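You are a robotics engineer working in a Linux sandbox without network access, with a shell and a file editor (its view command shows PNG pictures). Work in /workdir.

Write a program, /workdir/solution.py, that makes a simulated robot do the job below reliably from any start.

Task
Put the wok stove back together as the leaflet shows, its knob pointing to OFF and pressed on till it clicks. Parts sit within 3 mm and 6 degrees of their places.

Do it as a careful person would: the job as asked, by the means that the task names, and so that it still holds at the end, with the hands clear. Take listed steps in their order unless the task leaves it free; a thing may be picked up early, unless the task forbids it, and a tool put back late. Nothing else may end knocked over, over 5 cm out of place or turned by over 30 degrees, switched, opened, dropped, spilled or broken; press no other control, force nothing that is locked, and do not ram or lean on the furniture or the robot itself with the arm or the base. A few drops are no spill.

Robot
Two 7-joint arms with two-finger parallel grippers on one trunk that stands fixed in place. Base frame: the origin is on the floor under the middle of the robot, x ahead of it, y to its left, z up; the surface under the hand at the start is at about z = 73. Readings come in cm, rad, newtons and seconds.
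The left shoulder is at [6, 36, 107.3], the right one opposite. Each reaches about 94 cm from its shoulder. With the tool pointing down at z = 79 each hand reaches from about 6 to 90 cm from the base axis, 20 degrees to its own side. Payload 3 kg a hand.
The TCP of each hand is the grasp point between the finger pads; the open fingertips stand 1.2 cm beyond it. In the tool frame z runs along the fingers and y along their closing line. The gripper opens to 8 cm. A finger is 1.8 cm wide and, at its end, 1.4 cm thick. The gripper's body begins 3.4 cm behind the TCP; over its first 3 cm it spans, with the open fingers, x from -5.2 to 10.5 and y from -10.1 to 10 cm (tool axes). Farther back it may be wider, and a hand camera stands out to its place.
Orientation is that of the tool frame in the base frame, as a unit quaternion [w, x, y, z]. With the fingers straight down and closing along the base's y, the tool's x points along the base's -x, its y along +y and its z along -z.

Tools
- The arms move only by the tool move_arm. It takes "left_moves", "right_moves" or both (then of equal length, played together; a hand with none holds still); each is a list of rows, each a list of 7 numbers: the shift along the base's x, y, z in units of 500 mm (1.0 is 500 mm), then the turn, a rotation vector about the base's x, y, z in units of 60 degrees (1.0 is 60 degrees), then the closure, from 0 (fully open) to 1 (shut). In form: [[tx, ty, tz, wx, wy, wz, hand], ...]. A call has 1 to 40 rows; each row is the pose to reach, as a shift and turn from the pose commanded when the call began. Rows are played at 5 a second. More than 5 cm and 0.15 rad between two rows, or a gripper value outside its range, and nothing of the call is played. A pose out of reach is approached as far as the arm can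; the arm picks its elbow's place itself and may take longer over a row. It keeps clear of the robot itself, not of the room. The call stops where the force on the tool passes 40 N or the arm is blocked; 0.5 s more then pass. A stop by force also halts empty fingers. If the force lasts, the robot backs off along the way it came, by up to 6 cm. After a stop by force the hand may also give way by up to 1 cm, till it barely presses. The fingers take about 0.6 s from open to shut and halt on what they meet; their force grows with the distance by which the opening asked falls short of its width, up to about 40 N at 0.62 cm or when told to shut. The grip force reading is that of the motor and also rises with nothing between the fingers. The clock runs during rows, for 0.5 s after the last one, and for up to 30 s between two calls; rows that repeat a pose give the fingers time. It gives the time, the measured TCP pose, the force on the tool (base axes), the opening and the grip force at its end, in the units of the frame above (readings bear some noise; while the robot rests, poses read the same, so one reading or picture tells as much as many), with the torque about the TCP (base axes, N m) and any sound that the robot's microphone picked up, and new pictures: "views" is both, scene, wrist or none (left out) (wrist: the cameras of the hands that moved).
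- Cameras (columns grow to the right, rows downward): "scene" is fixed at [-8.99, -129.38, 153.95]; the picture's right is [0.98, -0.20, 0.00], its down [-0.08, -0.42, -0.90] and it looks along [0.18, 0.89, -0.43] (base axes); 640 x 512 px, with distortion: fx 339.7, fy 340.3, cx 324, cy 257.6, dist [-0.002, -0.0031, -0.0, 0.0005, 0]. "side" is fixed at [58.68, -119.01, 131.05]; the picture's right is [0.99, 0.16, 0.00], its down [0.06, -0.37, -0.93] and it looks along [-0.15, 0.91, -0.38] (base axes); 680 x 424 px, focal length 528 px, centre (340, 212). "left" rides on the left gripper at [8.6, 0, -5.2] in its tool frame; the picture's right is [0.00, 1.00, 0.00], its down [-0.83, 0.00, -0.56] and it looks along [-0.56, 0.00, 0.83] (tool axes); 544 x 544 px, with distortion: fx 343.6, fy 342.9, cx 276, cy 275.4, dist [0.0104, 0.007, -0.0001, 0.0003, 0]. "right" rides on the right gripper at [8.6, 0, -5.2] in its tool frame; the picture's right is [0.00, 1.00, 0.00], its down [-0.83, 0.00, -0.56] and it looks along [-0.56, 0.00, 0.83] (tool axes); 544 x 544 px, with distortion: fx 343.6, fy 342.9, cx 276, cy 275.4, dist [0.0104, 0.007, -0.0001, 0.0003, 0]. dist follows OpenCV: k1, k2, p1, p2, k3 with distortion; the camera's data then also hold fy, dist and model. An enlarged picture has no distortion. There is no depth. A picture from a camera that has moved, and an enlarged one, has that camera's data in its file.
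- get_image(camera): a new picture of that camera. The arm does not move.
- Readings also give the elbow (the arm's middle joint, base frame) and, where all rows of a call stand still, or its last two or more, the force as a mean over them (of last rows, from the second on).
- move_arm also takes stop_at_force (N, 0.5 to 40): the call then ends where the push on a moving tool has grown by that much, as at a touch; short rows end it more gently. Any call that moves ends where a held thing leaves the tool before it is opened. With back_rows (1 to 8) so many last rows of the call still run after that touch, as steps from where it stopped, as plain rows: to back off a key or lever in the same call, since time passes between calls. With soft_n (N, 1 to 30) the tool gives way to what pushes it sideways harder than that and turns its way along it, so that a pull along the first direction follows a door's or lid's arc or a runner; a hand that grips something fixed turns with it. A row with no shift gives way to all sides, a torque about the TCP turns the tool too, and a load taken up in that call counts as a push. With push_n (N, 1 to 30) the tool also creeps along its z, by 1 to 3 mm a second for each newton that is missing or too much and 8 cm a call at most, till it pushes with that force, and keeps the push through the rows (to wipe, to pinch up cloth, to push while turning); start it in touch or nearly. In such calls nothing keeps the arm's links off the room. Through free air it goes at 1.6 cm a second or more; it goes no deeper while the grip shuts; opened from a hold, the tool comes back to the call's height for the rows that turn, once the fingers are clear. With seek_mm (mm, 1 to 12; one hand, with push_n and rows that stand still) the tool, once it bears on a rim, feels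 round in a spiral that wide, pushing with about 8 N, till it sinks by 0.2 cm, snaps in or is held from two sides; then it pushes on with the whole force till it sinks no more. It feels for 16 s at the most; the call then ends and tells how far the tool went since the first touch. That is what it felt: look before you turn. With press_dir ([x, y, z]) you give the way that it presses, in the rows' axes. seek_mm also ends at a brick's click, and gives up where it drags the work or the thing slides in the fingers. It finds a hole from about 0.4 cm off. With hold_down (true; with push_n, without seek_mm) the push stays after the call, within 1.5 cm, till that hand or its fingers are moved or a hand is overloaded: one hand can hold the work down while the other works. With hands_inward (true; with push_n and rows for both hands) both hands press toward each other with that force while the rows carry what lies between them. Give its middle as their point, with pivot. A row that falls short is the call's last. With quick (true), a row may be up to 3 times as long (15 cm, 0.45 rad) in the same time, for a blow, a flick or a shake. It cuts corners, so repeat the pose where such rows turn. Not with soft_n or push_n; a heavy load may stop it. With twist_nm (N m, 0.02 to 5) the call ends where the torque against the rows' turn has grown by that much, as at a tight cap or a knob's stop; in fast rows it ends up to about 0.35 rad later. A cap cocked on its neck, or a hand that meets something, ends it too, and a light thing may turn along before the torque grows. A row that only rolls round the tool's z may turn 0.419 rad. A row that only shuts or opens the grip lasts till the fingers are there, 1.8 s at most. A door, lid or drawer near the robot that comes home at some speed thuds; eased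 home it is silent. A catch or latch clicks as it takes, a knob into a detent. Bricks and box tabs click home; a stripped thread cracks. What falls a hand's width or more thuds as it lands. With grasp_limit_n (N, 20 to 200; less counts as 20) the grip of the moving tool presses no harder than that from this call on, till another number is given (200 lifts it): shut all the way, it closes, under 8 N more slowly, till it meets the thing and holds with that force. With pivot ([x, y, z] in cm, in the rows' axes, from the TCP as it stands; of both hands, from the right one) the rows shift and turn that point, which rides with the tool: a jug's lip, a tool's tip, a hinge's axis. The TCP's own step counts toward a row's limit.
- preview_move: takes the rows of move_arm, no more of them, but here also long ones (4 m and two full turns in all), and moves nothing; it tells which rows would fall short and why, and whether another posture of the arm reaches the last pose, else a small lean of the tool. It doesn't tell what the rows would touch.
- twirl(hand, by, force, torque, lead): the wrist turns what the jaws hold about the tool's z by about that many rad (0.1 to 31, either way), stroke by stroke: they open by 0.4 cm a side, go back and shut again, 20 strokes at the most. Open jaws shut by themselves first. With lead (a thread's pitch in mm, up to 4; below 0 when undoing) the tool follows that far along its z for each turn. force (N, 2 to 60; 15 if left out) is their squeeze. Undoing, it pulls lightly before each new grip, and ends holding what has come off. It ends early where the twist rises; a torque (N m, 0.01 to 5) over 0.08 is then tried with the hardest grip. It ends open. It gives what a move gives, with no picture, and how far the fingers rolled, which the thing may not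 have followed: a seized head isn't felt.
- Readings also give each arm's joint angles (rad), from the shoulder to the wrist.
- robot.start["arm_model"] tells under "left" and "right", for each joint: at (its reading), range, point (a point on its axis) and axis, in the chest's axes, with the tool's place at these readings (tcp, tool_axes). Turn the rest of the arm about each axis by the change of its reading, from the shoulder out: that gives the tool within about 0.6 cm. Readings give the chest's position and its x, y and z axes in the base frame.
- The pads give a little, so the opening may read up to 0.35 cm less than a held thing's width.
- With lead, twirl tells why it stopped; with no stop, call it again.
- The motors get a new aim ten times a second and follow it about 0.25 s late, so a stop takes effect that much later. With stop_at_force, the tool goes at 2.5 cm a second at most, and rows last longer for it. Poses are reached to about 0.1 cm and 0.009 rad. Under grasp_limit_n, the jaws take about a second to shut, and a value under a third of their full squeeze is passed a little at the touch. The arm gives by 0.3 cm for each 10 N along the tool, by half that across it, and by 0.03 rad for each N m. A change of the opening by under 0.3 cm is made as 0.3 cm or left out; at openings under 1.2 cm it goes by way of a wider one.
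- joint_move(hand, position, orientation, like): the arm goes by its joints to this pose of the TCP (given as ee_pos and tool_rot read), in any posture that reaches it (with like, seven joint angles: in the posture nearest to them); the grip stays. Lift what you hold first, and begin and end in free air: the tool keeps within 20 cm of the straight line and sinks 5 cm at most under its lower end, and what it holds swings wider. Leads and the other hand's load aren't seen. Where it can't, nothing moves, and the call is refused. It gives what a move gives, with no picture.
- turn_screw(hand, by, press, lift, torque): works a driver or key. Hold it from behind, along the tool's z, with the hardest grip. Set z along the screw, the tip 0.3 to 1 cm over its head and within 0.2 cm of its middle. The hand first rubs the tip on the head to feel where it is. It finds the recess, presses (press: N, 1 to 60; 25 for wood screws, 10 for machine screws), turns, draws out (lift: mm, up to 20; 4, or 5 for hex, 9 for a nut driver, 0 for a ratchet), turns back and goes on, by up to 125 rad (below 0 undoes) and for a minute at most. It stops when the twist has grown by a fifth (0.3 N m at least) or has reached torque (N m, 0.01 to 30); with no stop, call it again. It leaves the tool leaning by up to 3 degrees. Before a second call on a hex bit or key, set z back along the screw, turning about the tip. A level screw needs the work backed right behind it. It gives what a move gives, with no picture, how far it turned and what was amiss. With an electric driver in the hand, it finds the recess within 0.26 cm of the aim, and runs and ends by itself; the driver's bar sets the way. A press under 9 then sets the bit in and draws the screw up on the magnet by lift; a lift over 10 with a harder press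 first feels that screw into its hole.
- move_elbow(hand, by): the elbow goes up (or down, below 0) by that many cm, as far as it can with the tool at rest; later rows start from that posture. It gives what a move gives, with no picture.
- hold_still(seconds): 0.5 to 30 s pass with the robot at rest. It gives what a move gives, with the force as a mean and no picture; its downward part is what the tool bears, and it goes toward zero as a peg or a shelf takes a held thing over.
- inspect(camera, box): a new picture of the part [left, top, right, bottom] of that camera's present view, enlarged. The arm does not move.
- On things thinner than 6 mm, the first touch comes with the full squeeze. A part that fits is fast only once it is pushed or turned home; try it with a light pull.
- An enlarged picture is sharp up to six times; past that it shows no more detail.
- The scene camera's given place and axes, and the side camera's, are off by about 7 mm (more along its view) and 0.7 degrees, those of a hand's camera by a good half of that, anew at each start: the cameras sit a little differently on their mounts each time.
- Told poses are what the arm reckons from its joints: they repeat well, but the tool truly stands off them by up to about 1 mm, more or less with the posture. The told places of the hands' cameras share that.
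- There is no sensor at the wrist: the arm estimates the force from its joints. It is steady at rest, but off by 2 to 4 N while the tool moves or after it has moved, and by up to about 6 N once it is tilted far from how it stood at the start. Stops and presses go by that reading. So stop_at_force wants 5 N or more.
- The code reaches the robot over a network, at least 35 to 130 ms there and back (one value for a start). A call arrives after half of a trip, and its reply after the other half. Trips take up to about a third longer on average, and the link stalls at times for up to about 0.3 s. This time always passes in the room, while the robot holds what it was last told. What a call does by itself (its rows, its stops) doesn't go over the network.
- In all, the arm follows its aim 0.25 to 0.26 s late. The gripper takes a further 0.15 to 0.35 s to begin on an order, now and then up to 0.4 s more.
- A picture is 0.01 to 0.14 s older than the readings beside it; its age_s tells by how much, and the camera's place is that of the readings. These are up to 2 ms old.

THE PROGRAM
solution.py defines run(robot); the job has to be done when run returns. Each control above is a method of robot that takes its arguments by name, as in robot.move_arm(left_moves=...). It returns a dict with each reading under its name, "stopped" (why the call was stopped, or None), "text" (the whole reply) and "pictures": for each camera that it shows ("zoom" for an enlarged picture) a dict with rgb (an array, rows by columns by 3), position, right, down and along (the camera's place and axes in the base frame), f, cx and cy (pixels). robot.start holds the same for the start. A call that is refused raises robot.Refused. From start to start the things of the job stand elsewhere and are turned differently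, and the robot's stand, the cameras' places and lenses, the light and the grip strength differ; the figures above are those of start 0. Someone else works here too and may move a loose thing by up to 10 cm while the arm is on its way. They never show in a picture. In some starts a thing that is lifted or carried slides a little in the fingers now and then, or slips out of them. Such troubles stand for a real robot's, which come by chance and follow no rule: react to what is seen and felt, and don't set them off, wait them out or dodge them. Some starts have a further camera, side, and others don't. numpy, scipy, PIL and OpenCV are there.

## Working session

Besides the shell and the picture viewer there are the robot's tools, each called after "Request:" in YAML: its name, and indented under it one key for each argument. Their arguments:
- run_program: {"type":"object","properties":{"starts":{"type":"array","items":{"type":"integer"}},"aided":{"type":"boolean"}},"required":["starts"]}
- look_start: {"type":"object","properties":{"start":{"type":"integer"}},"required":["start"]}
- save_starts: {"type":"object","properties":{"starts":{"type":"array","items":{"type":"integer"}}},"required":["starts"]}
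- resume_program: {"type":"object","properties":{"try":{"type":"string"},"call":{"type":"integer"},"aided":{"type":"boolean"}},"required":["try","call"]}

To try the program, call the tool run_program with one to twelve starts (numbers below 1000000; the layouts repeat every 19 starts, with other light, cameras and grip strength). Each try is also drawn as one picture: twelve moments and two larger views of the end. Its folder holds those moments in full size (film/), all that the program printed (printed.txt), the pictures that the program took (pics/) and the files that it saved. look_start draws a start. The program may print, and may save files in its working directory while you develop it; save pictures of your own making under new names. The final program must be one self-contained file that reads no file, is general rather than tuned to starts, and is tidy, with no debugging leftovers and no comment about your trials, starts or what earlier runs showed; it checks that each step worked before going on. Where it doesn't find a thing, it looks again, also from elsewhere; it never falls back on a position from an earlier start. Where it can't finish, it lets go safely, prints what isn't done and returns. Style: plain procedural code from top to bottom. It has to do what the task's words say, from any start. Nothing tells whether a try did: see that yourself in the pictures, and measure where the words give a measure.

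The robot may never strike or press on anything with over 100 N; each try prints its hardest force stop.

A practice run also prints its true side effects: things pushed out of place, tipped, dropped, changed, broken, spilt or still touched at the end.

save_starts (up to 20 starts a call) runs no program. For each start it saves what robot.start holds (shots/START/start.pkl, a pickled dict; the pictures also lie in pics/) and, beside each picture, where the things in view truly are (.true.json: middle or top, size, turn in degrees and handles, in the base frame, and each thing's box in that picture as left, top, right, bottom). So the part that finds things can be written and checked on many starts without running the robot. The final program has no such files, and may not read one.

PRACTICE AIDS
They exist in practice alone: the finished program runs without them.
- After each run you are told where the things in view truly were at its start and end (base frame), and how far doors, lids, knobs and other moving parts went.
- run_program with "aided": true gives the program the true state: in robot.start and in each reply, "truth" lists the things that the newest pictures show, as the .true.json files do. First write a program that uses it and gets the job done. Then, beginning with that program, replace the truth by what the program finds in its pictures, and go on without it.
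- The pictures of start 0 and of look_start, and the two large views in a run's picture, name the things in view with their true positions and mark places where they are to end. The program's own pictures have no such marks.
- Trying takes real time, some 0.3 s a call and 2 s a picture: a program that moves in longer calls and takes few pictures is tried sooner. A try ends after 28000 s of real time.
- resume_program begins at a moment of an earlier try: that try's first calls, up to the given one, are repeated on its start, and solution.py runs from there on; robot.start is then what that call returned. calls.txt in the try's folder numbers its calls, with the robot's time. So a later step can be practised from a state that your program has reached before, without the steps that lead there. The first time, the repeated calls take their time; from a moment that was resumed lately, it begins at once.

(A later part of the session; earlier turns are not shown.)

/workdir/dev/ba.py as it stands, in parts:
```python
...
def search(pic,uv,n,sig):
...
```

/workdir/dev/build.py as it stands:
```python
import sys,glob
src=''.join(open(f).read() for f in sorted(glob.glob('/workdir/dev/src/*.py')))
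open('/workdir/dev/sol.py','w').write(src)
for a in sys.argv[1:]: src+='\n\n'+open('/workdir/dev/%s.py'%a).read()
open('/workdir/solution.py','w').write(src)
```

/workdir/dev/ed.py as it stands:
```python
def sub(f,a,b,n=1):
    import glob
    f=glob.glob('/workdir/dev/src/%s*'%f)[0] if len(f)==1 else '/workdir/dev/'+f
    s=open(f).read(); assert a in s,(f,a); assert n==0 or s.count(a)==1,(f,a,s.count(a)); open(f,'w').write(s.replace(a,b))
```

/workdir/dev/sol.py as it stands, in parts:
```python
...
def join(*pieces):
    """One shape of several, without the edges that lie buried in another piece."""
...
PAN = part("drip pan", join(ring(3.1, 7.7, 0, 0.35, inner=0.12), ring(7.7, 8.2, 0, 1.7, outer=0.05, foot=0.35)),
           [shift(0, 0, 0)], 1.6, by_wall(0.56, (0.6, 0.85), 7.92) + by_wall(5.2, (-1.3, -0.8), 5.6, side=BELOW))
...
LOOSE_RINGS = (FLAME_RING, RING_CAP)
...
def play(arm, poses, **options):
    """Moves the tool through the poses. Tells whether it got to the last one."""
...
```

```bash
cd /workdir; sed -n '150,331p' dev/src/a_*.py
```

```text
def join(*pieces):
    """One shape of several, without the edges that lie buried in another piece."""
    edges, rounding = [], []
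    for piece in pieces:
        beside = [piece.edges[:, 0] + 0.04 * piece.edges[:, k] - 0.04 * piece.edges[:, 5 - k] for k in (2, 3)]
        free = np.ones(len(piece.edges), bool)
        for other in pieces:
            if other is not piece:
                free &= (depth_outside(other, beside[0]) > 0) & (depth_outside(other, beside[1]) > 0)
        edges.append(piece.edges[free])
        rounding.append(piece.rounding[free])
    return SimpleNamespace(edges=np.concatenate(edges), rounding=np.concatenate(rounding),
                           rings=[r for piece in pieces for r in piece.rings],
                           blocks=[b for piece in pieces for b in piece.blocks])


def height_of(shape):
    return shape.edges[:, 0, 2].max()


def radius_of(shape):
    return shape.edges[:, 0, 0].max()


def overturned(shape):
    return shift(0, 0, height_of(shape)) @ turn("x", 180)


def grounded(shape, pose):
    """The pose, shifted to have the shape's middle over the origin and its lowest point at that level."""
    points = carry(pose, shape.edges[:, 0])
    return shift(*-points[:, :2].mean(0), -points[:, 2].min()) @ pose


def socket_at(pose):
    """Four walls round a slot for a support's foot."""
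    options = dict(rounding=0.04, spacing=0.14)
    ends = [box(x - 0.2, x + 0.2, 0.95, 0, 1.8, pose=pose, **options) for x in (-1.15, 1.15)]
    sides = [box(-0.95, 0.95, 0.2, 0, 1.8, pose=pose @ shift(0, y, 0), **options) for y in (-0.75, 0.75)]
    return join(*ends, *sides)


def spindle_at(pose):
    """A pin's edges, with a square core as its solid."""
    pin = ring(0, 0.3, 0, 1.4, outer=0.1)
    return SimpleNamespace(edges=carry_edges(pose, pin.edges), rounding=pin.rounding, rings=[],
                           blocks=box(-0.135, 0.135, 0.135, 0, 1.37, pose=pose).blocks)


def carry_edges(pose, edges):
    edges = edges @ pose[:3, :3].T
    edges[:, 0] += pose[:3, 3]
    return edges


@lru_cache(maxsize=None)
def fingers(opening):
    """Pads, knees and links of both fingers, in the tool frame."""
    pieces = []
    for degrees in (90, -90):
        pose = turn("z", degrees) @ shift(opening / 2, 0, 0)
        pieces += [box(0, 1.45, 0.9, -0.7, 1.2, pose=pose, spacing=0.3),
                   block([(1.5, -2.3), (2.7, -2.3), (1.45, -0.55), (0.7, -0.7)], 1.0, pose, spacing=0.4),
                   box(1.0, 2.7, 1.05, -3.5, -2.3, pose=pose, spacing=0.5)]
    return join(*pieces)


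# The stove's origin is on its top plate under the burner's middle; its knob is towards -x.
SOCKETS = [turn("z", degrees) @ shift(10.2, 0, 0) for degrees in (-45, 45, -135, 135)]
SPINDLE = shift(-13.0, 0, 0)
COLLAR = ring(2.04, 3.0, 0, 1.6, inner=0.17, outer=0.07)
FITTINGS = join(COLLAR, spindle_at(SPINDLE), *[socket_at(pose) for pose in SOCKETS])
CASING = box(-15.7, 12.1, 12.9, -6.0, -0.02, spacing=0.7, rounding=0.2)
STOVE = join(FITTINGS, CASING)
STOVE_HEIGHT = 7.0
BOARD_HEIGHT = 1.2
BOARD = box(-17, 17, 40, -BOARD_HEIGHT, 0, spacing=0.8, rounding=0.3)
TABLE = box(-100, 100, 100, -5, 0, spacing=200)
HOLDER = box(-1.45, 1.45, 1.05, 0, 1.8, spacing=0.5)

# The hand without its fingers, in the tool frame: body, box at its back, camera, wrist.
PALM = join(block([(-3.1, -11), (3.1, -11), (2.1, -3.4), (-2.1, -3.4)], 10.2, spacing=0.7),
            box(-5.2, -3.0, 1.75, -8.2, -4.4, spacing=0.7),
            block([(7.5, -6.3), (9.1, -8.3), (11.1, -6.9), (9.7, -4.8)], 1.6, spacing=0.5),
            ring(0, 4.5, -25, -11))

# Room to keep out of, beyond the board's far edge, where the leaflet leans.
BEHIND_BOARD = block([(17, -BOARD_HEIGHT), (47, -BOARD_HEIGHT), (47, 40)], 70, spacing=200)


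# ---------------------------------------------------------------- the parts and the ways to hold them

BELOW = turn("y", 180)


def hold(width, tips, at=(0, 0), turns=(0,), cost=0.0, side=np.eye(4)):
    """Fingers closing on `width` round a point of the part's plan, their tips at one of some heights (best first).

    Plan and heights are in the part's axes turned by `side`, whose z points to where the hand comes from.
    """
    return SimpleNamespace(**locals())


def part(name, shape, seats, entry, holds,
         slack=0.8, keyed=False, tight=0, glides=0.0, reversible=False, standing=None):
    """A part's origin is under its middle, or under a support's foot.

    seats: where it belongs on the stove; entry: how far above a seat it meets what guides it
    slack: how far the fingers open to let go; keyed: it matters which way it points
    tight: the force that presses it home; glides: how far it slides down its guide once let go
    reversible: its two faces are alike; standing: what shows of it while it stands in a slot
    """
    return SimpleNamespace(**locals())


def by_wall(width, tips, radius, **options):
    """Holds on a ring's wall, with one finger inside it."""
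    return [hold(width, tips, (0, y), **options) for y in (-radius, radius)]


def by_post(height, back, cost):
    """Holds on a fallen support: by its edges if it lies flat, by its faces if it lies on an edge.

    At that height above its foot, it reaches from x = -0.9 to `back`.
    """
    return [hold(0.9 + back, (-0.35, -0.1), ((back - 0.9) / 2, height), (90, -90), cost, turn("x", 90)),
            hold(0.9 + back, (-0.35, -0.1), ((back - 0.9) / 2, -height), (90, -90), cost, turn("x", -90)),
            hold(1.0, (-0.7, 0.0), (-height, 0), (0, 180), cost, turn("y", 90)),
            hold(1.0, (0.2 - back, 0.9 - back), (height, 0), (0, 180), cost, turn("y", -90))]


def by_arm(cost):
    """Holds on a fallen support's arm, closing along its post."""
    return [hold(1.8, (-0.35, -0.1), (-2.6, 7.35), (0, 180), cost, turn("x", 90)),
            hold(1.8, (-0.35, -0.1), (-2.6, -7.35), (0, 180), cost, turn("x", -90)),
            hold(1.8, (1.7,), (7.35, 0), (90, -90), cost, turn("y", -90))]


def by_side(radius, height, spins):
    """Holds on a drum that has fallen on its side: across its wall, or by its faces."""
    sides = [turn("z", degrees) @ turn("y", 90) for degrees in spins]
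    return [hold(width, (tips,), (-height / 2, 0), turns, cost, side) for side in sides for width, tips, turns, cost in
            [(2 * radius, -0.8, (0,), 14), (2 * radius, -0.8, (180,), 22), (height, 0.0, (90, -90), 24)]]


PAN = part("drip pan", join(ring(3.1, 7.7, 0, 0.35, inner=0.12), ring(7.7, 8.2, 0, 1.7, outer=0.05, foot=0.35)),
           [shift(0, 0, 0)], 1.6, by_wall(0.56, (0.6, 0.85), 7.92) + by_wall(5.2, (-1.3, -0.8), 5.6, side=BELOW))
BASE = part("burner base", join(ring(0, 1.95, 0, 1.5, foot=0.2), ring(0, 5.2, 1.5, 2.3, outer=0.05),
                                ring(0, 3.53, 2.3, 2.88, outer=0.15), ring(0, 1.1, 2.88, 4.7, outer=0.15)),
            [shift(0, 0, 0.1)], 1.5, [hold(2.2, (3.1, 3.4)), hold(3.9, (-1.3, -1.0), side=BELOW)])
FLAME_RING = part("flame ring", ring(3.6, 5.2, 0, 1.4, inner=0.09, outer=0.06),
                  [shift(0, 0, 2.4)], 0.6, by_wall(1.7, (0.72,), 4.34), slack=0.6, reversible=True)
RING_CAP = part("ring cap", join(ring(3.1, 3.5, 0, 0.7, foot=0.06), ring(3.1, 5.4, 0.7, 1.4, outer=0.06)),
                [shift(0, 0, 3.1)], 0.7,
                by_wall(2.42, (0.25, 0.45, 0.7), 4.19) + by_wall(2.42, (-1.2, -1.05, -0.9), 4.19, side=BELOW),
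                slack=0.34)
CROWN = part("burner crown", ring(1.15, 2.05, 0, 2.6, inner=0.125, outer=0.06, foot=0.06),
             [shift(0, 0, 2.98)], 0.72,
             [hold(4.1, (0.58, 1.68)), hold(4.1, (-2.0, -1.3), side=BELOW), *by_side(2.05, 2.6, (0,))],
             glides=1.1, reversible=True)
CENTRE_CAP = part("centre cap", join(ring(0, 1.08, 0, 0.7, foot=0.15), ring(0, 2.35, 0.7, 1.6, outer=0.2)),
                  [shift(0, 0, 4.88)], 0.7,
                  [hold(4.7, (0.25, 0.45, 0.75)), hold(4.7, (-1.4, -1.25, -1.1), side=BELOW)], tight=26)
# Once its cap is pressed in, the crown comes off with it.
CAPPED_CROWN = part("crown with its cap", join(ring(1.15, 2.05, 0, 2.6, foot=0.06), ring(0, 2.35, 2.6, 3.5, outer=0.2)),
                    CROWN.seats, 1.72, [hold(4.7, (1.9, 2.3))])
CAST = dict(half=0.5, rounding=0.06, least=12)
POST_AND_ARM = (block([(-0.9, 1.87), (1.6, 1.87), (1.6, 9.0), (0.65, 9.2), (-0.9, 8.6)], **CAST),
                block([(-4.0, 6.7), (-0.9, 6.3), (-0.9, 8.6), (-4.0, 7.4)], **CAST))
SUPPORT = part("wok support", join(box(-0.9, 0.9, z0=0, z1=1.87, **CAST), *POST_AND_ARM), SOCKETS, 1.8,
               [hold(1.0, (5.8, 6.5, 7.2), turns=(0, 180)), hold(1.0, (6.0, 6.5, 7.0), (-2, 0), (0, 180), 3),
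                hold(5.6, (5.7,), (-1.2, 0), (90, -90), 6), hold(1.0, (-3.2,), (0, 0), (0, 180), 16, BELOW),
                *by_post(3.3, 1.6, 16), *by_post(4.8, 1.6, 18), *by_post(0.85, 0.9, 21), *by_arm(28)],
               slack=1.0, keyed=True, standing=join(*POST_AND_ARM))
# The knob's white pointer lies along its x; OFF is printed on the spindle's +y side.
KNOB = part("gas knob", join(ring(0.33, 1.9, 0, 1.4), ring(0, 1.9, 1.4, 2.4, outer=0.2)),
            [SPINDLE @ shift(0, 0, 0.1) @ turn("z", 90)], 1.3,
            [hold(3.8, (0.35, 0.7, 1.2), turns=range(0, 360, 10)),
             hold(3.8, (-2.0, -1.3), turns=range(0, 360, 30), side=BELOW), *by_side(1.9, 2.4, range(0, 360, 30))],
            keyed=True, tight=33)
LOOSE_RINGS = (FLAME_RING, RING_CAP)
LEAFLET_ORDER = (PAN, BASE, FLAME_RING, RING_CAP, CROWN, CENTRE_CAP, SUPPORT, KNOB)
```

```bash
cd /workdir/runs; python3 - <<'E'
import glob,re,collections
tot=collections.Counter()
for d in sorted(glob.glob('0[2-7]*')):
    try: L=open(d+'/log.txt').read().split('\n')
    except: continue
    kind=None
    for i,l in enumerate(L):
        if 'PICKED' in l: kind=' '.join(l.split('PICKED ')[1].split()[:-1])
        if 'lower short' in l:
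            tot[kind]+=1
            j=i-1; ev=[]
            while j>0 and ' stove ' not in L[j] and ' measure ' not in L[j]:
                ev.append(L[j]); j-=1
            st=[e for e in ev[::-1] if 'STOP' in e]
            t=lambda s:int(re.search(r' (\d+)s\]',s).group(1))
            c=lambda s:int(re.search(r'\[(\d+) ',s).group(1))
            if st and int(d[:3])>=27 and kind not in('centre cap','gas knob'):
                lim=[re.search(r'limit at (\d+)',s).group(1) for s in st if 'limit at' in s]
                print(d,kind,'dt',t(l)-t(st[0]),'calls',c(l)-c(st[0]),re.search(r'row \d+',st[0]).group(0),l.split('] ',1)[1][6:50],lim)
print(tot)
print()
for d in sorted(glob.glob('0[2-7]*')):
    try: L=open(d+'/log.txt').read().split('\n')
    except: continue
    for i,l in enumerate(L):
        if 'limit at' in l: print(d,l[:11],re.search(r'row \d+',l).group(0),re.search(r'limit at (\d+)',l).group(1),'| prev:',L[i-1][:60],'| next:',L[i+1][:60])
E
```

```text
027_start63 wok support dt 9 calls 9 row 16 short 0.46 off [-0.09  0.01  0.46] yaw -135  []
027_start63 wok support dt 9 calls 9 row 16 short 0.40 off [-0.1  -0.01  0.4 ] yaw -135  []
027_start64 wok support dt 4 calls 1 row 10 short -0.25 off [ 0.34  0.08 -0.24] yaw -45  []
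030_start61 wok support dt 8 calls 6 row 6 short 0.20 off [-0.03 -0.09  0.21] yaw -180  []
030_start61 wok support dt 5 calls 1 row 7 short -0.07 off [-0.34 -0.   -0.05] yaw -180 []
030_start61 wok support dt 5 calls 1 row 6 short 0.02 off [-0.24 -0.14  0.03] yaw -180  []
030_start61 wok support dt 8 calls 1 row 6 short -0.01 off [-0.33 -0.32 -0.01] yaw -180 []
030_start61 wok support dt 5 calls 1 row 6 short 0.05 off [-0.26 -0.1   0.07] yaw -180  []
030_start61 wok support dt 19 calls 1 row 7 short -0.18 off [-0.51 -0.13 -0.14] yaw -180 []
032_start83 wok support dt 4 calls 1 row 9 short -0.13 off [ 0.15  0.   -0.14] yaw -45  []
044_start24 burner crown dt 13 calls 13 row 8 short -0.02 off [ 0.02 -0.02 -0.02] yaw 64 r []
046_start101 wok support dt 3 calls 1 row 8 short -0.04 off [ 0.1  -0.05 -0.04] yaw 45 r []
049_start118 wok support dt 4 calls 1 row 8 short 0.04 off [-0.02  0.01  0.05] yaw -135  []
051_start126 wok support dt 27 calls 10 row 8 short 0.15 off [ 0.03 -0.09  0.15] yaw 46 re []
057_start119 wok support dt 18 calls 1 row 9 short -0.03 off [-0.3   0.07 -0.04] yaw -45  []
060_start120 wok support dt 17 calls 1 row 8 short 1.54 off [-0.02  0.07  1.53] yaw -44 r []
060_start120 wok support dt 43 calls 27 row 8 short -0.28 off [-0.03 -0.08 -0.28] yaw -44  []
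067_start20 burner crown dt 3 calls 1 row 7 short -0.15 off [ 0.13  0.14 -0.15] yaw -113 []
067_start22 burner base dt 14 calls 14 row 9 short 0.16 off [-0.08 -0.01  0.16] yaw 0 rea []
070_start33 ring cap dt 18 calls 1 row 7 short 1.79 off [-1.23 -0.09  1.73] yaw 0 rea ['244']
Counter({'wok support': 327, 'drip pan': 129, 'burner base': 128, 'flame ring': 128, 'ring cap': 122, 'burner crown': 118, 'centre cap': 115, 'gas knob': 84, 'crown with its cap': 5})

033_start19 [184 374s]  row 15 59 | prev: [183 369s]   measure flame ring [0.66, 0.67, 0.69] OK [ 71.5 | next: [185 375s] STOP stopped in row 2 (right hand): the force on 
033_start19 [186 376s]  row 3 55 | prev: [185 375s] STOP stopped in row 2 (right hand): the force on  | next: [186 376s] PICK FAILED flame ring None
042_start28 [408 721s]  row 12 206 | prev: [406 704s] plan gas knob right w3.8 cost 8.1 yaw 19 lean 40  | next: [408 721s] BEGIN unwind
042_start28 [411 730s]  row 19 119 | prev: [410 726s] END unwind None | next: [411 730s] PICK FAILED gas knob None
042_start28 [413 745s]  row 4 136 | prev: [411 730s] plan gas knob right w3.8 cost 8.1 yaw 19 lean 40  | next: [413 745s] BEGIN unwind
042_start28 [416 754s]  row 20 137 | prev: [415 750s] END unwind None | next: [416 754s] PICK FAILED gas knob None
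042_start28 [418 772s]  row 6 92 | prev: [416 754s] plan gas knob right w3.8 cost 8.1 yaw 19 lean 40  | next: [418 772s] BEGIN unwind
042_start28 [421 782s]  row 19 119 | prev: [420 777s] END unwind None | next: [421 782s] PICK FAILED gas knob None
042_start28 [423 799s]  row 4 126 | prev: [421 782s] plan gas knob right w3.8 cost 8.1 yaw 19 lean 40  | next: [423 799s] BEGIN unwind
042_start28 [426 809s]  row 19 116 | prev: [425 804s] END unwind None | next: [426 809s] PICK FAILED gas knob None
042_start28 [428 824s]  row 4 134 | prev: [426 809s] plan gas knob right w3.8 cost 8.1 yaw 19 lean 40  | next: [428 824s] BEGIN unwind
042_start28 [431 834s]  row 19 130 | prev: [430 829s] END unwind None | next: [431 834s] PICK FAILED gas knob None
042_start28 [433 849s]  row 4 136 | prev: [431 834s] plan gas knob right w3.8 cost 8.1 yaw 19 lean 40  | next: [433 849s] BEGIN unwind
042_start28 [436 858s]  row 19 122 | prev: [435 854s] END unwind None | next: [436 858s] PICK FAILED gas knob None
042_start28 [438 873s]  row 4 120 | prev: [436 858s] plan gas knob right w3.8 cost 8.1 yaw 19 lean 40  | next: [438 873s] BEGIN unwind
042_start28 [441 882s]  row 19 124 | prev: [440 878s] END unwind None | next: [441 882s] PICK FAILED gas knob None
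042_start28 [443 897s]  row 4 125 | prev: [441 882s] plan gas knob right w3.8 cost 8.1 yaw 19 lean 40  | next: [443 897s] BEGIN unwind
042_start28 [446 907s]  row 19 107 | prev: [445 902s] END unwind None | next: [446 907s] PICK FAILED gas knob None
042_start28 [448 921s]  row 4 130 | prev: [446 907s] plan gas knob right w3.8 cost 8.1 yaw 19 lean 40  | next: [448 921s] BEGIN unwind
042_start28 [451 931s]  row 19 137 | prev: [450 926s] END unwind None | next: [451 931s] PICK FAILED gas knob None
042_start28 [453 945s]  row 4 137 | prev: [451 931s] plan gas knob right w3.8 cost 8.1 yaw 19 lean 40  | next: [453 945s] BEGIN unwind
042_start28 [456 955s]  row 19 115 | prev: [455 950s] END unwind None | next: [456 955s] PICK FAILED gas knob None
042_start28 [458 970s]  row 4 136 | prev: [456 955s] plan gas knob right w3.8 cost 8.1 yaw 19 lean 40  | next: [458 970s] BEGIN unwind
042_start28 [461 979s]  row 19 117 | prev: [460 974s] END unwind None | next: [461 979s] PICK FAILED gas knob None
049_start110 [188 316s]  row 1 40 | prev: [187 315s] lower short 0.02 off [ 0.05 -0.04  0.03] yaw -0 r | next: [193 322s]   measure ring cap [0.82] OK [69.01 -2.07 84.28] 
051_start124 [93 172s] S row 3 40 | prev: [92 171s] lower short 0.04 off [-0.    0.07  0.07] yaw 17 re | next: [98 179s]   measure drip pan [0.69, 0.68] OK [74.11  3.16 81
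051_start130 [254 399s]  row 2 51 | prev: [236 379s]   stove 0.72 [69.18 -2.11 81.19] t0.0 h0.1 moved  | next: [254 399s] press [ 0.02  0.01 -0.04][-2.5 -0.4 25.4] [ 0.03 
057_start119 [103 190s]  row 2 40 | prev: [102 189s] lower short 0.05 off [0.04 0.03 0.06] yaw -163 re | next: [108 196s]   measure drip pan [0.68, 0.67] OK [78.97  2.79 8
070_start28 [88 157s] S row 2 40 | prev: [87 156s] lower short 0.05 off [ 0.03 -0.01  0.06] yaw -14 r | next: [93 163s]   measure drip pan [0.76] OK [69.19  7.86 81.24] t
070_start33 [324 632s]  row 5 244 | prev: [323 614s] STOP stopped in row 7 (right hand): the force on  | next: [324 632s] OPENING CHANGED 2.35 2.29 [70.04  2.91 87.61] t17
```

```bash
cd /workdir/dev && cp -r src src_v14 && python3 - <<'E'
from ed import sub
sub('g','''    if (arm.tool - goal)[2, 3] > 0.8 * kind.entry:
        play(''','''    # Feeling for the seat needs a grip in line with it: a ring held by its wall could tip and jam.
    if (arm.tool - goal)[2, 3] > 0.8 * kind.entry and kind not in (PAN, *LOOSE_RINGS):
        play(''')
E
python3 build.py debug
```

```text
(no output)
```

Request:
run_program:
  starts: [134]

```text
start 134: the program ran to its end; ended at 677 s after 438 calls; force stops 0; side effects: none; picture: runs/071_start134/film.png
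truly, at the start (base frame, cm): drip pan middle [79.8, 38.3, 75.0], turned -118.0 degrees; burner base middle [82.8, -17.5, 76.5], turned -90.0 degrees; flame ring middle [82.8, -30.5, 74.9], turned -90.0 degrees; ring cap middle [68.8, -30.5, 74.9], turned -90.0 degrees; burner crown middle [71.3, -17.5, 75.5], turned -90.0 degrees; centre cap middle [52.3, 2.2, 73.8], turned 167.0 degrees; wok support middle [63.6, 39.0, 78.8], turned 0.0 degrees; wok support middle [63.6, 33.5, 78.8], turned 0.0 degrees; wok support middle [63.6, 28.0, 78.8], turned 0.0 degrees; wok support middle [63.6, 22.5, 78.8], turned 0.0 degrees; gas knob middle [59.2, -33.0, 75.4], turned 15.0 degrees; wok stove middle [72.9, 3.0, 78.6], turned -90.0 degrees; blue draining board middle [72.3, 3.0, 74.5], turned -90.0 degrees; stove leaflet middle [99.3, -27.0, 86.3], turned -90.0 degrees
truly, at the end (base frame, cm): drip pan middle [74.2, 3.0, 82.0], turned -103.0 degrees; burner base middle [74.1, 3.0, 83.6], turned -88.0 degrees; flame ring middle [74.0, 3.1, 84.3], turned -90.0 degrees; ring cap middle [74.0, 3.1, 85.0], turned -90.0 degrees; burner crown middle [74.0, 3.0, 85.5], turned -90.0 degrees; centre cap middle [74.1, 3.0, 86.9], turned 168.0 degrees; wok support middle [67.8, 9.4, 85.8], turned 135.0 degrees; wok support middle [67.8, -3.4, 85.8], turned -135.0 degrees; wok support middle [80.5, 9.3, 85.8], turned 45.0 degrees; wok support middle [80.5, -3.3, 85.8], turned -45.0 degrees; gas knob middle [61.1, 3.0, 82.5], turned -91.0 degrees
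```

```bash
cd /workdir; python3 dev/odd.py 071; grep -c . runs/071_start134/log.txt; grep "SEATED ring cap" runs/071_start134/log.txt
```

```text
== 071_start134 layout 1 [438 676s] cpu 65
   [76 132s]   measure drip pan [0.07, 0.19] NO [77.65 36.61 74.78] t11.8 h0.4 moved [-1.98 -1.6   0.4 ] 12.0deg
   [76 132s] PICK FAILED drip pan None
   [76 132s] survey (72, 45, -60, -15)
202
[194 314s] SEATED ring cap [ 0.04  0.03 -0.03] t0.1 h1.0
[222 354s] SEATED ring cap [-0.07  0.05 -0.  ] t0.1 h1.0
[267 418s] SEATED ring cap [-0.09  0.05 -0.01] t0.2 h0.4
[300 466s] SEATED ring cap [-0.11  0.04  0.04] t0.1 h0.3
[332 511s] SEATED ring cap [-0.1   0.04  0.03] t0.1 h0.2
[364 560s] SEATED ring cap [-0.1   0.04  0.02] t0.1 h0.7
[398 612s] SEATED ring cap [-0.1   0.04  0.03] t0.1 h0.8
[435 668s] SEATED ring cap [-0.07  0.06 -0.02] t0.1 h0.9
```

Request:
run_program:
  starts: [135,136,137,138,139,140,141,142,143,144,145,146]

```text
start 135: the program ran to its end; ended at 746 s after 440 calls; force stops 0; side effects: none; picture: runs/072_start135/film.png
truly, at the start (base frame, cm): drip pan middle [72.4, 22.4, 75.0], turned 85.0 degrees; burner base middle [77.8, -22.5, 76.5], turned -90.0 degrees; flame ring middle [77.8, -35.5, 74.9], turned -90.0 degrees; ring cap middle [62.6, -39.6, 74.9], turned -85.0 degrees; burner crown middle [66.3, -22.5, 75.5], turned -90.0 degrees; centre cap middle [48.9, -21.0, 74.0], turned -147.0 degrees; wok support middle [58.6, 34.0, 78.8], turned 0.0 degrees; wok support middle [58.6, 28.5, 78.8], turned 0.0 degrees; wok support middle [58.6, 23.0, 78.8], turned 0.0 degrees; wok support middle [58.6, 17.5, 78.8], turned 0.0 degrees; gas knob middle [48.2, -31.4, 74.2], turned 57.0 degrees; wok stove middle [67.9,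 -2.0, 78.6], turned -90.0 degrees; blue draining board middle [67.3, -2.0, 74.5], turned -90.0 degrees; stove leaflet middle [94.3, -32.0, 86.3], turned -90.0 degrees
truly, at the end (base frame, cm): drip pan middle [69.2, -2.0, 82.0], turned 85.0 degrees; burner base middle [69.1, -2.0, 83.6], turned -90.0 degrees; flame ring middle [69.1, -1.9, 84.3], turned -90.0 degrees; ring cap middle [69.0, -1.9, 85.0], turned -100.0 degrees; burner crown middle [69.1, -2.0, 85.5], turned -90.0 degrees; centre cap middle [69.1, -2.0, 86.9], turned -148.0 degrees; wok support middle [62.8, 4.4, 85.8], turned 136.0 degrees; wok support middle [75.5, -8.3, 85.8], turned -45.0 degrees; wok support middle [75.5, 4.3, 85.8], turned 45.0 degrees; wok support middle [62.8, -8.3, 85.8], turned -135.0 degrees; gas knob middle [56.1, -2.0, 82.5], turned -90.0 degrees

start 136: the program ran to its end; ended at 761 s after 464 calls; force stops 0; side effects: none; picture: runs/072_start136/film.png
truly, at the start (base frame, cm): drip pan middle [82.8, 24.6, 75.0], turned -32.0 degrees; burner base middle [77.8, -22.5, 76.5], turned -90.0 degrees; flame ring middle [75.2, -37.0, 74.9], turned -26.0 degrees; ring cap middle [59.8, -43.4, 74.5], turned -19.0 degrees; burner crown middle [67.5, -21.7, 75.5], turned 74.0 degrees; centre cap middle [48.9, -8.7, 74.0], turned 120.0 degrees; wok support middle [58.6, 34.0, 78.8], turned 0.0 degrees; wok support middle [58.6, 28.5, 78.8], turned 0.0 degrees; wok support middle [58.6, 23.0, 78.8], turned 0.0 degrees; wok support middle [58.6, 17.5, 78.8], turned 0.0 degrees; gas knob middle [53.3, -29.0, 75.4], turned 5.0 degrees; wok stove middle [67.9, -2.0, 78.6], turned -90.0 degrees; blue draining board middle [67.3, -2.0, 74.5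], turned -90.0 degrees; stove leaflet middle [94.3, -32.0, 86.3], turned -90.0 degrees
truly, at the end (base frame, cm): drip pan middle [69.1, -1.9, 82.0], turned -40.0 degrees; burner base middle [69.1, -2.0, 83.6], turned -90.0 degrees; flame ring middle [69.0, -2.0, 84.3], turned -26.0 degrees; ring cap middle [69.0, -2.0, 85.0], turned -5.0 degrees; burner crown middle [69.0, -2.0, 85.5], turned 74.0 degrees; centre cap middle [69.1, -2.0, 86.9], turned 123.0 degrees; wok support middle [62.8, -8.3, 85.8], turned -135.0 degrees; wok support middle [62.7, 4.4, 85.8], turned 135.0 degrees; wok support middle [75.4, -8.3, 85.8], turned -45.0 degrees; wok support middle [75.5, 4.3, 85.8], turned 45.0 degrees; gas knob middle [56.1, -2.0, 82.5], turned -89.0 degrees

start 137: the program ran to its end; ended at 831 s after 499 calls; force stops 0; side effects: none; picture: runs/072_start137/film.png
truly, at the start (base frame, cm): drip pan middle [75.8, 33.9, 75.0], turned -172.0 degrees; burner base middle [77.8, -22.5, 76.5], turned -90.0 degrees; flame ring middle [77.8, -35.5, 74.9], turned -90.0 degrees; ring cap middle [60.4, -27.4, 74.9], turned -20.0 degrees; burner crown middle [87.0, -3.8, 74.3], turned -168.0 degrees; centre cap middle [48.8, -8.0, 74.0], turned -47.0 degrees; wok support middle [58.6, 34.0, 78.8], turned 0.0 degrees; wok support middle [58.6, 28.5, 78.8], turned 0.0 degrees; wok support middle [58.6, 23.0, 78.8], turned 0.0 degrees; wok support middle [58.6, 17.5, 78.8], turned 0.0 degrees; gas knob middle [47.0, -26.7, 74.2], turned 165.0 degrees; wok stove middle [67.9, -2.0, 78.6], turned -90.0 degrees; blue draining board middle [67.3, -2.0, 74.5], turned -90.0 degrees
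truly, at the end (base frame, cm): drip pan middle [69.1, -2.0, 82.0], turned -167.0 degrees; burner base middle [69.1, -2.0, 83.6], turned -90.0 degrees; flame ring middle [69.0, -1.9, 84.3], turned -90.0 degrees; ring cap middle [69.1, -1.9, 85.0], turned -20.0 degrees; burner crown middle [69.1, -2.0, 85.5], turned -129.0 degrees; centre cap middle [69.2, -2.0, 86.9], turned -46.0 degrees; wok support middle [62.8, -8.3, 85.8], turned -135.0 degrees; wok support middle [62.7, 4.4, 85.8], turned 135.0 degrees; wok support middle [75.4, 4.4, 85.8], turned 45.0 degrees; wok support middle [75.4, -8.3, 85.8], turned -45.0 degrees; gas knob middle [56.1, -2.0, 82.5], turned -89.0 degrees

start 138: the program ran to its end; ended at 751 s after 454 calls; force stops 0; side effects: none; picture: runs/072_start138/film.png
truly, at the start (base frame, cm): drip pan middle [82.8, 34.3, 75.0], turned -15.0 degrees; burner base middle [87.8, -17.5, 76.5], turned -90.0 degrees; flame ring middle [87.8, -30.5, 74.9], turned -90.0 degrees; ring cap middle [71.7, -38.0, 74.6], turned -89.0 degrees; burner crown middle [78.4, -14.8, 75.5], turned 89.0 degrees; centre cap middle [58.9, 5.4, 74.0], turned -60.0 degrees; wok support middle [68.6, 39.0, 78.8], turned 0.0 degrees; wok support middle [68.6, 33.5, 78.8], turned 0.0 degrees; wok support middle [68.6, 28.0, 78.8], turned 0.0 degrees; wok support middle [68.6, 22.5, 78.8], turned 0.0 degrees; gas knob middle [62.4, -25.2, 75.4], turned 91.0 degrees; wok stove middle [77.9, 3.0, 78.6], turned -90.0 degrees; blue draining board middle [77.3, 3.0, 74.5], turned -90.0 degrees
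truly, at the end (base frame, cm): drip pan middle [79.2, 3.0, 82.0], turned -12.0 degrees; burner base middle [79.2, 3.1, 83.6], turned -90.0 degrees; flame ring middle [79.1, 3.0, 84.3], turned -61.0 degrees; ring cap middle [79.3, 3.0, 85.0], turned -61.0 degrees; burner crown middle [79.1, 3.1, 85.5], turned 29.0 degrees; centre cap middle [79.1, 3.1, 86.9], turned -59.0 degrees; wok support middle [85.5, 9.5, 85.8], turned 44.0 degrees; wok support middle [72.8, 9.4, 85.8], turned 135.0 degrees; wok support middle [72.7, -3.3, 85.8], turned -135.0 degrees; wok support middle [85.5, -3.3, 85.8], turned -45.0 degrees; gas knob middle [66.1, 3.0, 82.5], turned -89.0 degrees

start 139: the program ran to its end; ended at 728 s after 455 calls; force stops 0; side effects: none; picture: runs/072_start139/film.png
truly, at the start (base frame, cm): drip pan middle [86.8, 32.9, 75.0], turned 107.0 degrees; burner base middle [82.8, -17.5, 76.5], turned -90.0 degrees; flame ring middle [82.8, -30.5, 74.9], turned -90.0 degrees; ring cap middle [68.8, -30.5, 74.9], turned -90.0 degrees; burner crown middle [73.4, -15.3, 75.5], turned 25.0 degrees; centre cap middle [51.5, -17.3, 73.8], turned -69.0 degrees; wok support middle [63.6, 39.0, 78.8], turned 0.0 degrees; wok support middle [63.6, 33.5, 78.8], turned 0.0 degrees; wok support middle [63.6, 28.0, 78.8], turned 0.0 degrees; wok support middle [63.6, 22.5, 78.8], turned 0.0 degrees; gas knob middle [53.4, -26.4, 74.8], turned 58.0 degrees; wok stove middle [72.9, 3.0, 78.6], turned -90.0 degrees; blue draining board middle [72.3, 3.0, 74.5], turned -90.0 degrees
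truly, at the end (base frame, cm): drip pan middle [74.1, 3.0, 82.0], turned 110.0 degrees; burner base middle [74.1, 3.0, 83.6], turned -90.0 degrees; flame ring middle [74.0, 3.1, 84.3], turned -90.0 degrees; ring cap middle [74.1, 3.0, 85.0], turned -90.0 degrees; burner crown middle [74.1, 3.0, 85.5], turned 10.0 degrees; centre cap middle [74.1, 3.0, 86.9], turned -69.0 degrees; wok support middle [67.7, 9.4, 85.8], turned 135.0 degrees; wok support middle [67.8, -3.3, 85.8], turned -135.0 degrees; wok support middle [80.5, 9.3, 85.8], turned 45.0 degrees; wok support middle [80.4, -3.3, 85.8], turned -45.0 degrees; gas knob middle [61.1, 3.0, 82.5], turned -90.0 degrees

start 140: the program ran to its end; ended at 936 s after 541 calls; force stops 0; side effects: none; picture: runs/072_start140/film.png
truly, at the start (base frame, cm): drip pan middle [81.6, 40.1, 75.0], turned 118.0 degrees; burner base middle [82.8, -17.5, 76.5], turned -90.0 degrees; flame ring middle [82.8, -30.5, 74.9], turned -90.0 degrees; ring cap middle [68.8, -30.5, 74.9], turned -90.0 degrees; burner crown middle [71.3, -17.5, 75.5], turned -90.0 degrees; centre cap middle [50.1, -16.6, 73.8], turned -161.0 degrees; wok support middle [63.6, 39.0, 78.8], turned 0.0 degrees; wok support middle [63.6, 33.5, 78.8], turned 0.0 degrees; wok support middle [63.6, 28.0, 78.8], turned 0.0 degrees; wok support middle [63.6, 22.5, 78.8], turned 0.0 degrees; gas knob middle [56.3, -26.0, 75.4], turned 23.0 degrees; wok stove middle [72.9, 3.0, 78.6], turned -90.0 degrees; blue draining board middle [72.3, 3.0, 74.5], turned -90.0 degrees
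truly, at the end (base frame, cm): drip pan middle [74.1, 3.1, 82.0], turned 104.0 degrees; burner base middle [74.0, 3.0, 83.6], turned -95.0 degrees; flame ring middle [74.0, 3.0, 84.3], turned -89.0 degrees; ring cap middle [74.1, 3.0, 85.0], turned -89.0 degrees; burner crown middle [74.1, 3.0, 85.5], turned -90.0 degrees; centre cap middle [74.1, 3.1, 86.9], turned -161.0 degrees; wok support middle [67.7, 9.4, 85.8], turned 135.0 degrees; wok support middle [67.8, -3.3, 85.8], turned -135.0 degrees; wok support middle [80.4, 9.4, 85.8], turned 45.0 degrees; wok support middle [80.4, -3.3, 85.8], turned -45.0 degrees; gas knob middle [61.1, 3.0, 82.5], turned -90.0 degrees

start 141: the program ran to its end; ended at 682 s after 446 calls; force stops 0; side effects: none; picture: runs/072_start141/film.png
truly, at the start (base frame, cm): drip pan middle [75.2, 35.0, 75.0], turned -49.0 degrees; burner base middle [77.8, -22.5, 76.5], turned -90.0 degrees; flame ring middle [77.8, -35.5, 74.9], turned -90.0 degrees; ring cap middle [63.8, -35.5, 74.9], turned -90.0 degrees; burner crown middle [66.6, -24.9, 75.5], turned -178.0 degrees; centre cap middle [45.6, -20.7, 73.8], turned 0.0 degrees; wok support middle [58.6, 34.0, 78.8], turned 0.0 degrees; wok support middle [58.6, 28.5, 78.8], turned 0.0 degrees; wok support middle [58.6, 23.0, 78.8], turned 0.0 degrees; wok support middle [58.6, 17.5, 78.8], turned 0.0 degrees; gas knob middle [54.0, -38.1, 75.4], turned -108.0 degrees; wok stove middle [67.9, -2.0, 78.6], turned -90.0 degrees; blue draining board middle [67.3, -2.0, 74.5], turned -90.0 degrees
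truly, at the end (base frame, cm): drip pan middle [69.2, -1.9, 82.0], turned -50.0 degrees; burner base middle [69.1, -2.0, 83.6], turned -90.0 degrees; flame ring middle [69.1, -2.0, 84.3], turned -90.0 degrees; ring cap middle [69.1, -1.9, 85.0], turned -90.0 degrees; burner crown middle [69.1, -2.0, 85.5], turned -164.0 degrees; centre cap middle [69.1, -2.0, 86.9], turned 0.0 degrees; wok support middle [62.8, -8.3, 85.8], turned -135.0 degrees; wok support middle [62.7, 4.4, 85.8], turned 135.0 degrees; wok support middle [75.4, 4.4, 85.8], turned 45.0 degrees; wok support middle [75.5, -8.3, 85.8], turned -45.0 degrees; gas knob middle [56.1, -2.0, 82.5], turned -89.0 degrees

start 142: the program ran to its end; ended at 846 s after 500 calls; force stops 0; side effects: none; picture: runs/072_start142/film.png
truly, at the start (base frame, cm): drip pan middle [73.2, 37.6, 75.0], turned 14.0 degrees; burner base middle [77.8, -12.5, 76.5], turned -90.0 degrees; flame ring middle [76.0, -27.4, 74.9], turned -4.0 degrees; ring cap middle [63.8, -25.5, 74.9], turned -90.0 degrees; burner crown middle [66.3, -12.5, 75.5], turned -90.0 degrees; centre cap middle [52.5, -10.4, 75.0], turned -32.0 degrees; wok support middle [58.6, 44.0, 78.8], turned 0.0 degrees; wok support middle [58.6, 38.5, 78.8], turned 0.0 degrees; wok support middle [58.6, 33.0, 78.8], turned 0.0 degrees; wok support middle [58.6, 27.5, 78.8], turned 0.0 degrees; gas knob middle [45.3, -18.6, 74.2], turned -124.0 degrees; wok stove middle [67.9, 8.0, 78.6], turned -90.0 degrees; blue draining board middle [67.3, 8.0, 74.5], turned -90.0 degrees
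truly, at the end (base frame, cm): drip pan middle [69.1, 8.0, 82.0], turned 18.0 degrees; burner base middle [69.1, 8.0, 83.6], turned -90.0 degrees; flame ring middle [69.1, 8.1, 84.3], turned -4.0 degrees; ring cap middle [69.1, 8.0, 85.0], turned -87.0 degrees; burner crown middle [69.1, 8.0, 85.5], turned -90.0 degrees; centre cap middle [69.1, 8.0, 86.9], turned -28.0 degrees; wok support middle [75.5, 1.7, 85.8], turned -45.0 degrees; wok support middle [62.8, 14.4, 85.8], turned 134.0 degrees; wok support middle [75.5, 14.3, 85.8], turned 45.0 degrees; wok support middle [62.8, 1.7, 85.8], turned -135.0 degrees; gas knob middle [56.1, 8.0, 82.5], turned -89.0 degrees; green tray middle [42.3, -68.5, 74.5], turned -90.0 degrees

start 143: the program ran to its end; ended at 708 s after 445 calls; force stops 0; side effects: none; picture: runs/072_start143/film.png
truly, at the start (base frame, cm): drip pan middle [83.3, 33.9, 75.0], turned 151.0 degrees; burner base middle [82.8, -17.5, 76.5], turned -90.0 degrees; flame ring middle [82.8, -30.5, 74.9], turned -90.0 degrees; ring cap middle [68.8, -30.5, 74.9], turned -90.0 degrees; burner crown middle [71.3, -17.5, 75.5], turned -90.0 degrees; centre cap middle [64.0, -14.1, 75.0], turned -4.0 degrees; wok support middle [63.6, 39.0, 78.8], turned 0.0 degrees; wok support middle [63.6, 33.5, 78.8], turned 0.0 degrees; wok support middle [63.6, 28.0, 78.8], turned 0.0 degrees; wok support middle [63.6, 22.5, 78.8], turned 0.0 degrees; gas knob middle [54.0, -34.9, 74.9], turned -99.0 degrees; wok stove middle [72.9, 3.0, 78.6], turned -90.0 degrees; blue draining board middle [72.3, 3.0, 74.5], turned -90.0 degrees
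truly, at the end (base frame, cm): drip pan middle [74.1, 3.0, 82.0], turned 151.0 degrees; burner base middle [74.2, 2.9, 83.6], turned -90.0 degrees; flame ring middle [74.1, 3.0, 84.3], turned -90.0 degrees; ring cap middle [74.1, 3.0, 85.0], turned -90.0 degrees; burner crown middle [74.2, 3.0, 85.5], turned -90.0 degrees; centre cap middle [74.2, 3.0, 86.9], turned -4.0 degrees; wok support middle [67.8, 9.3, 85.8], turned 135.0 degrees; wok support middle [67.8, -3.3, 85.8], turned -135.0 degrees; wok support middle [80.5, 9.3, 85.8], turned 45.0 degrees; wok support middle [80.4, -3.3, 85.8], turned -45.0 degrees; gas knob middle [61.1, 3.0, 82.5], turned -90.0 degrees

start 144: the program ran to its end; ended at 749 s after 436 calls; force stops 0; side effects: none; picture: runs/072_start144/film.png
truly, at the start (base frame, cm): drip pan middle [80.9, 41.5, 75.0], turned 93.0 degrees; burner base middle [77.8, -12.5, 76.5], turned -90.0 degrees; flame ring middle [76.5, -28.0, 74.9], turned 9.0 degrees; ring cap middle [61.5, -25.5, 74.9], turned -113.0 degrees; burner crown middle [66.3, -12.5, 75.5], turned -90.0 degrees; centre cap middle [54.3, -13.8, 75.0], turned -88.0 degrees; wok support middle [58.6, 44.0, 78.8], turned 0.0 degrees; wok support middle [58.6, 38.5, 78.8], turned 0.0 degrees; wok support middle [58.6, 33.0, 78.8], turned 0.0 degrees; wok support middle [58.6, 27.5, 78.8], turned 0.0 degrees; gas knob middle [48.2, -28.1, 74.2], turned 139.0 degrees; wok stove middle [67.9, 8.0, 78.6], turned -90.0 degrees; blue draining board middle [67.3, 8.0, 74.5], turned -90.0 degrees; stove leaflet middle [94.3, -22.0, 86.3], turned -90.0 degrees
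truly, at the end (base frame, cm): drip pan middle [69.1, 8.1, 82.0], turned 97.0 degrees; burner base middle [69.1, 8.0, 83.6], turned -90.0 degrees; flame ring middle [69.0, 8.0, 84.3], turned 10.0 degrees; ring cap middle [69.1, 8.0, 85.0], turned -113.0 degrees; burner crown middle [69.1, 7.9, 85.5], turned -90.0 degrees; centre cap middle [69.1, 8.0, 86.9], turned -89.0 degrees; wok support middle [75.4, 14.4, 85.8], turned 45.0 degrees; wok support middle [62.7, 14.4, 85.8], turned 135.0 degrees; wok support middle [75.4, 1.7, 85.8], turned -45.0 degrees; wok support middle [62.8, 1.7, 85.8], turned -135.0 degrees; gas knob middle [56.1, 8.0, 82.5], turned -90.0 degrees; green tray middle [42.3, -68.5, 74.5], turned -90.0 degrees

start 145: the program ran to its end; ended at 794 s after 482 calls; force stops 0; side effects: none; picture: runs/072_start145/film.png
truly, at the start (base frame, cm): drip pan middle [84.0, 24.2, 75.0], turned 45.0 degrees; burner base middle [77.8, -22.5, 76.5], turned -90.0 degrees; flame ring middle [77.8, -35.5, 74.9], turned -90.0 degrees; ring cap middle [62.3, -43.8, 74.5], turned -77.0 degrees; burner crown middle [66.3, -22.5, 75.5], turned -90.0 degrees; centre cap middle [49.1, -24.7, 74.0], turned -151.0 degrees; wok support middle [58.6, 34.0, 78.8], turned 0.0 degrees; wok support middle [58.6, 28.5, 78.8], turned 0.0 degrees; wok support middle [58.6, 23.0, 78.8], turned 0.0 degrees; wok support middle [58.6, 17.5, 78.8], turned 0.0 degrees; gas knob middle [59.0, -32.8, 75.4], turned 43.0 degrees; wok stove middle [67.9, -2.0, 78.6], turned -90.0 degrees; blue draining board middle [67.3, -2.0, 74.5], turned -90.0 degrees; stove leaflet middle [94.3, -32.0, 86.3], turned -90.0 degrees
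truly, at the end (base frame, cm): drip pan middle [69.1, -1.9, 82.0], turned 50.0 degrees; burner base middle [69.1, -2.0, 83.6], turned -90.0 degrees; flame ring middle [69.1, -1.9, 84.3], turned -89.0 degrees; ring cap middle [69.1, -2.0, 85.0], turned -77.0 degrees; burner crown middle [69.0, -2.0, 85.5], turned -81.0 degrees; centre cap middle [69.1, -2.0, 86.9], turned -140.0 degrees; wok support middle [75.5, 4.4, 85.8], turned 45.0 degrees; wok support middle [62.8, -8.3, 85.8], turned -135.0 degrees; wok support middle [62.7, 4.4, 85.8], turned 135.0 degrees; wok support middle [75.4, -8.3, 85.8], turned -45.0 degrees; gas knob middle [56.1, -2.0, 82.5], turned -90.0 degrees

start 146: the program ran to its end; ended at 695 s after 440 calls; force stops 0; side effects: none; picture: runs/072_start146/film.png
truly, at the start (base frame, cm): drip pan middle [88.1, 38.6, 75.0], turned 3.0 degrees; burner base middle [82.8, -12.5, 76.5], turned -90.0 degrees; flame ring middle [82.8, -25.5, 74.9], turned -90.0 degrees; ring cap middle [68.8, -32.5, 74.8], turned -12.0 degrees; burner crown middle [73.6, -13.5, 75.5], turned 17.0 degrees; centre cap middle [53.7, 7.1, 74.0], turned -59.0 degrees; wok support middle [63.6, 44.0, 78.8], turned 0.0 degrees; wok support middle [63.6, 38.5, 78.8], turned 0.0 degrees; wok support middle [63.6, 33.0, 78.8], turned 0.0 degrees; wok support middle [63.6, 27.5, 78.8], turned 0.0 degrees; gas knob middle [63.2, -22.0, 75.4], turned 68.0 degrees; wok stove middle [72.9, 8.0, 78.6], turned -90.0 degrees
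truly, at the end (base frame, cm): drip pan middle [74.1, 8.0, 82.0], turned -22.0 degrees; burner base middle [74.1, 8.0, 83.6], turned -90.0 degrees; flame ring middle [74.1, 8.0, 84.3], turned -46.0 degrees; ring cap middle [74.1, 8.0, 85.0], turned 2.0 degrees; burner crown middle [74.1, 8.0, 85.5], turned -44.0 degrees; centre cap middle [74.1, 8.0, 86.9], turned -58.0 degrees; wok support middle [80.4, 1.7, 85.8], turned -45.0 degrees; wok support middle [67.8, 1.7, 85.8], turned -135.0 degrees; wok support middle [67.7, 14.4, 85.8], turned 135.0 degrees; wok support middle [80.4, 14.4, 85.8], turned 45.0 degrees; gas knob middle [61.1, 8.0, 82.5], turned -89.0 degrees; green tray middle [47.3, -68.5, 74.5], turned -90.0 degrees
```

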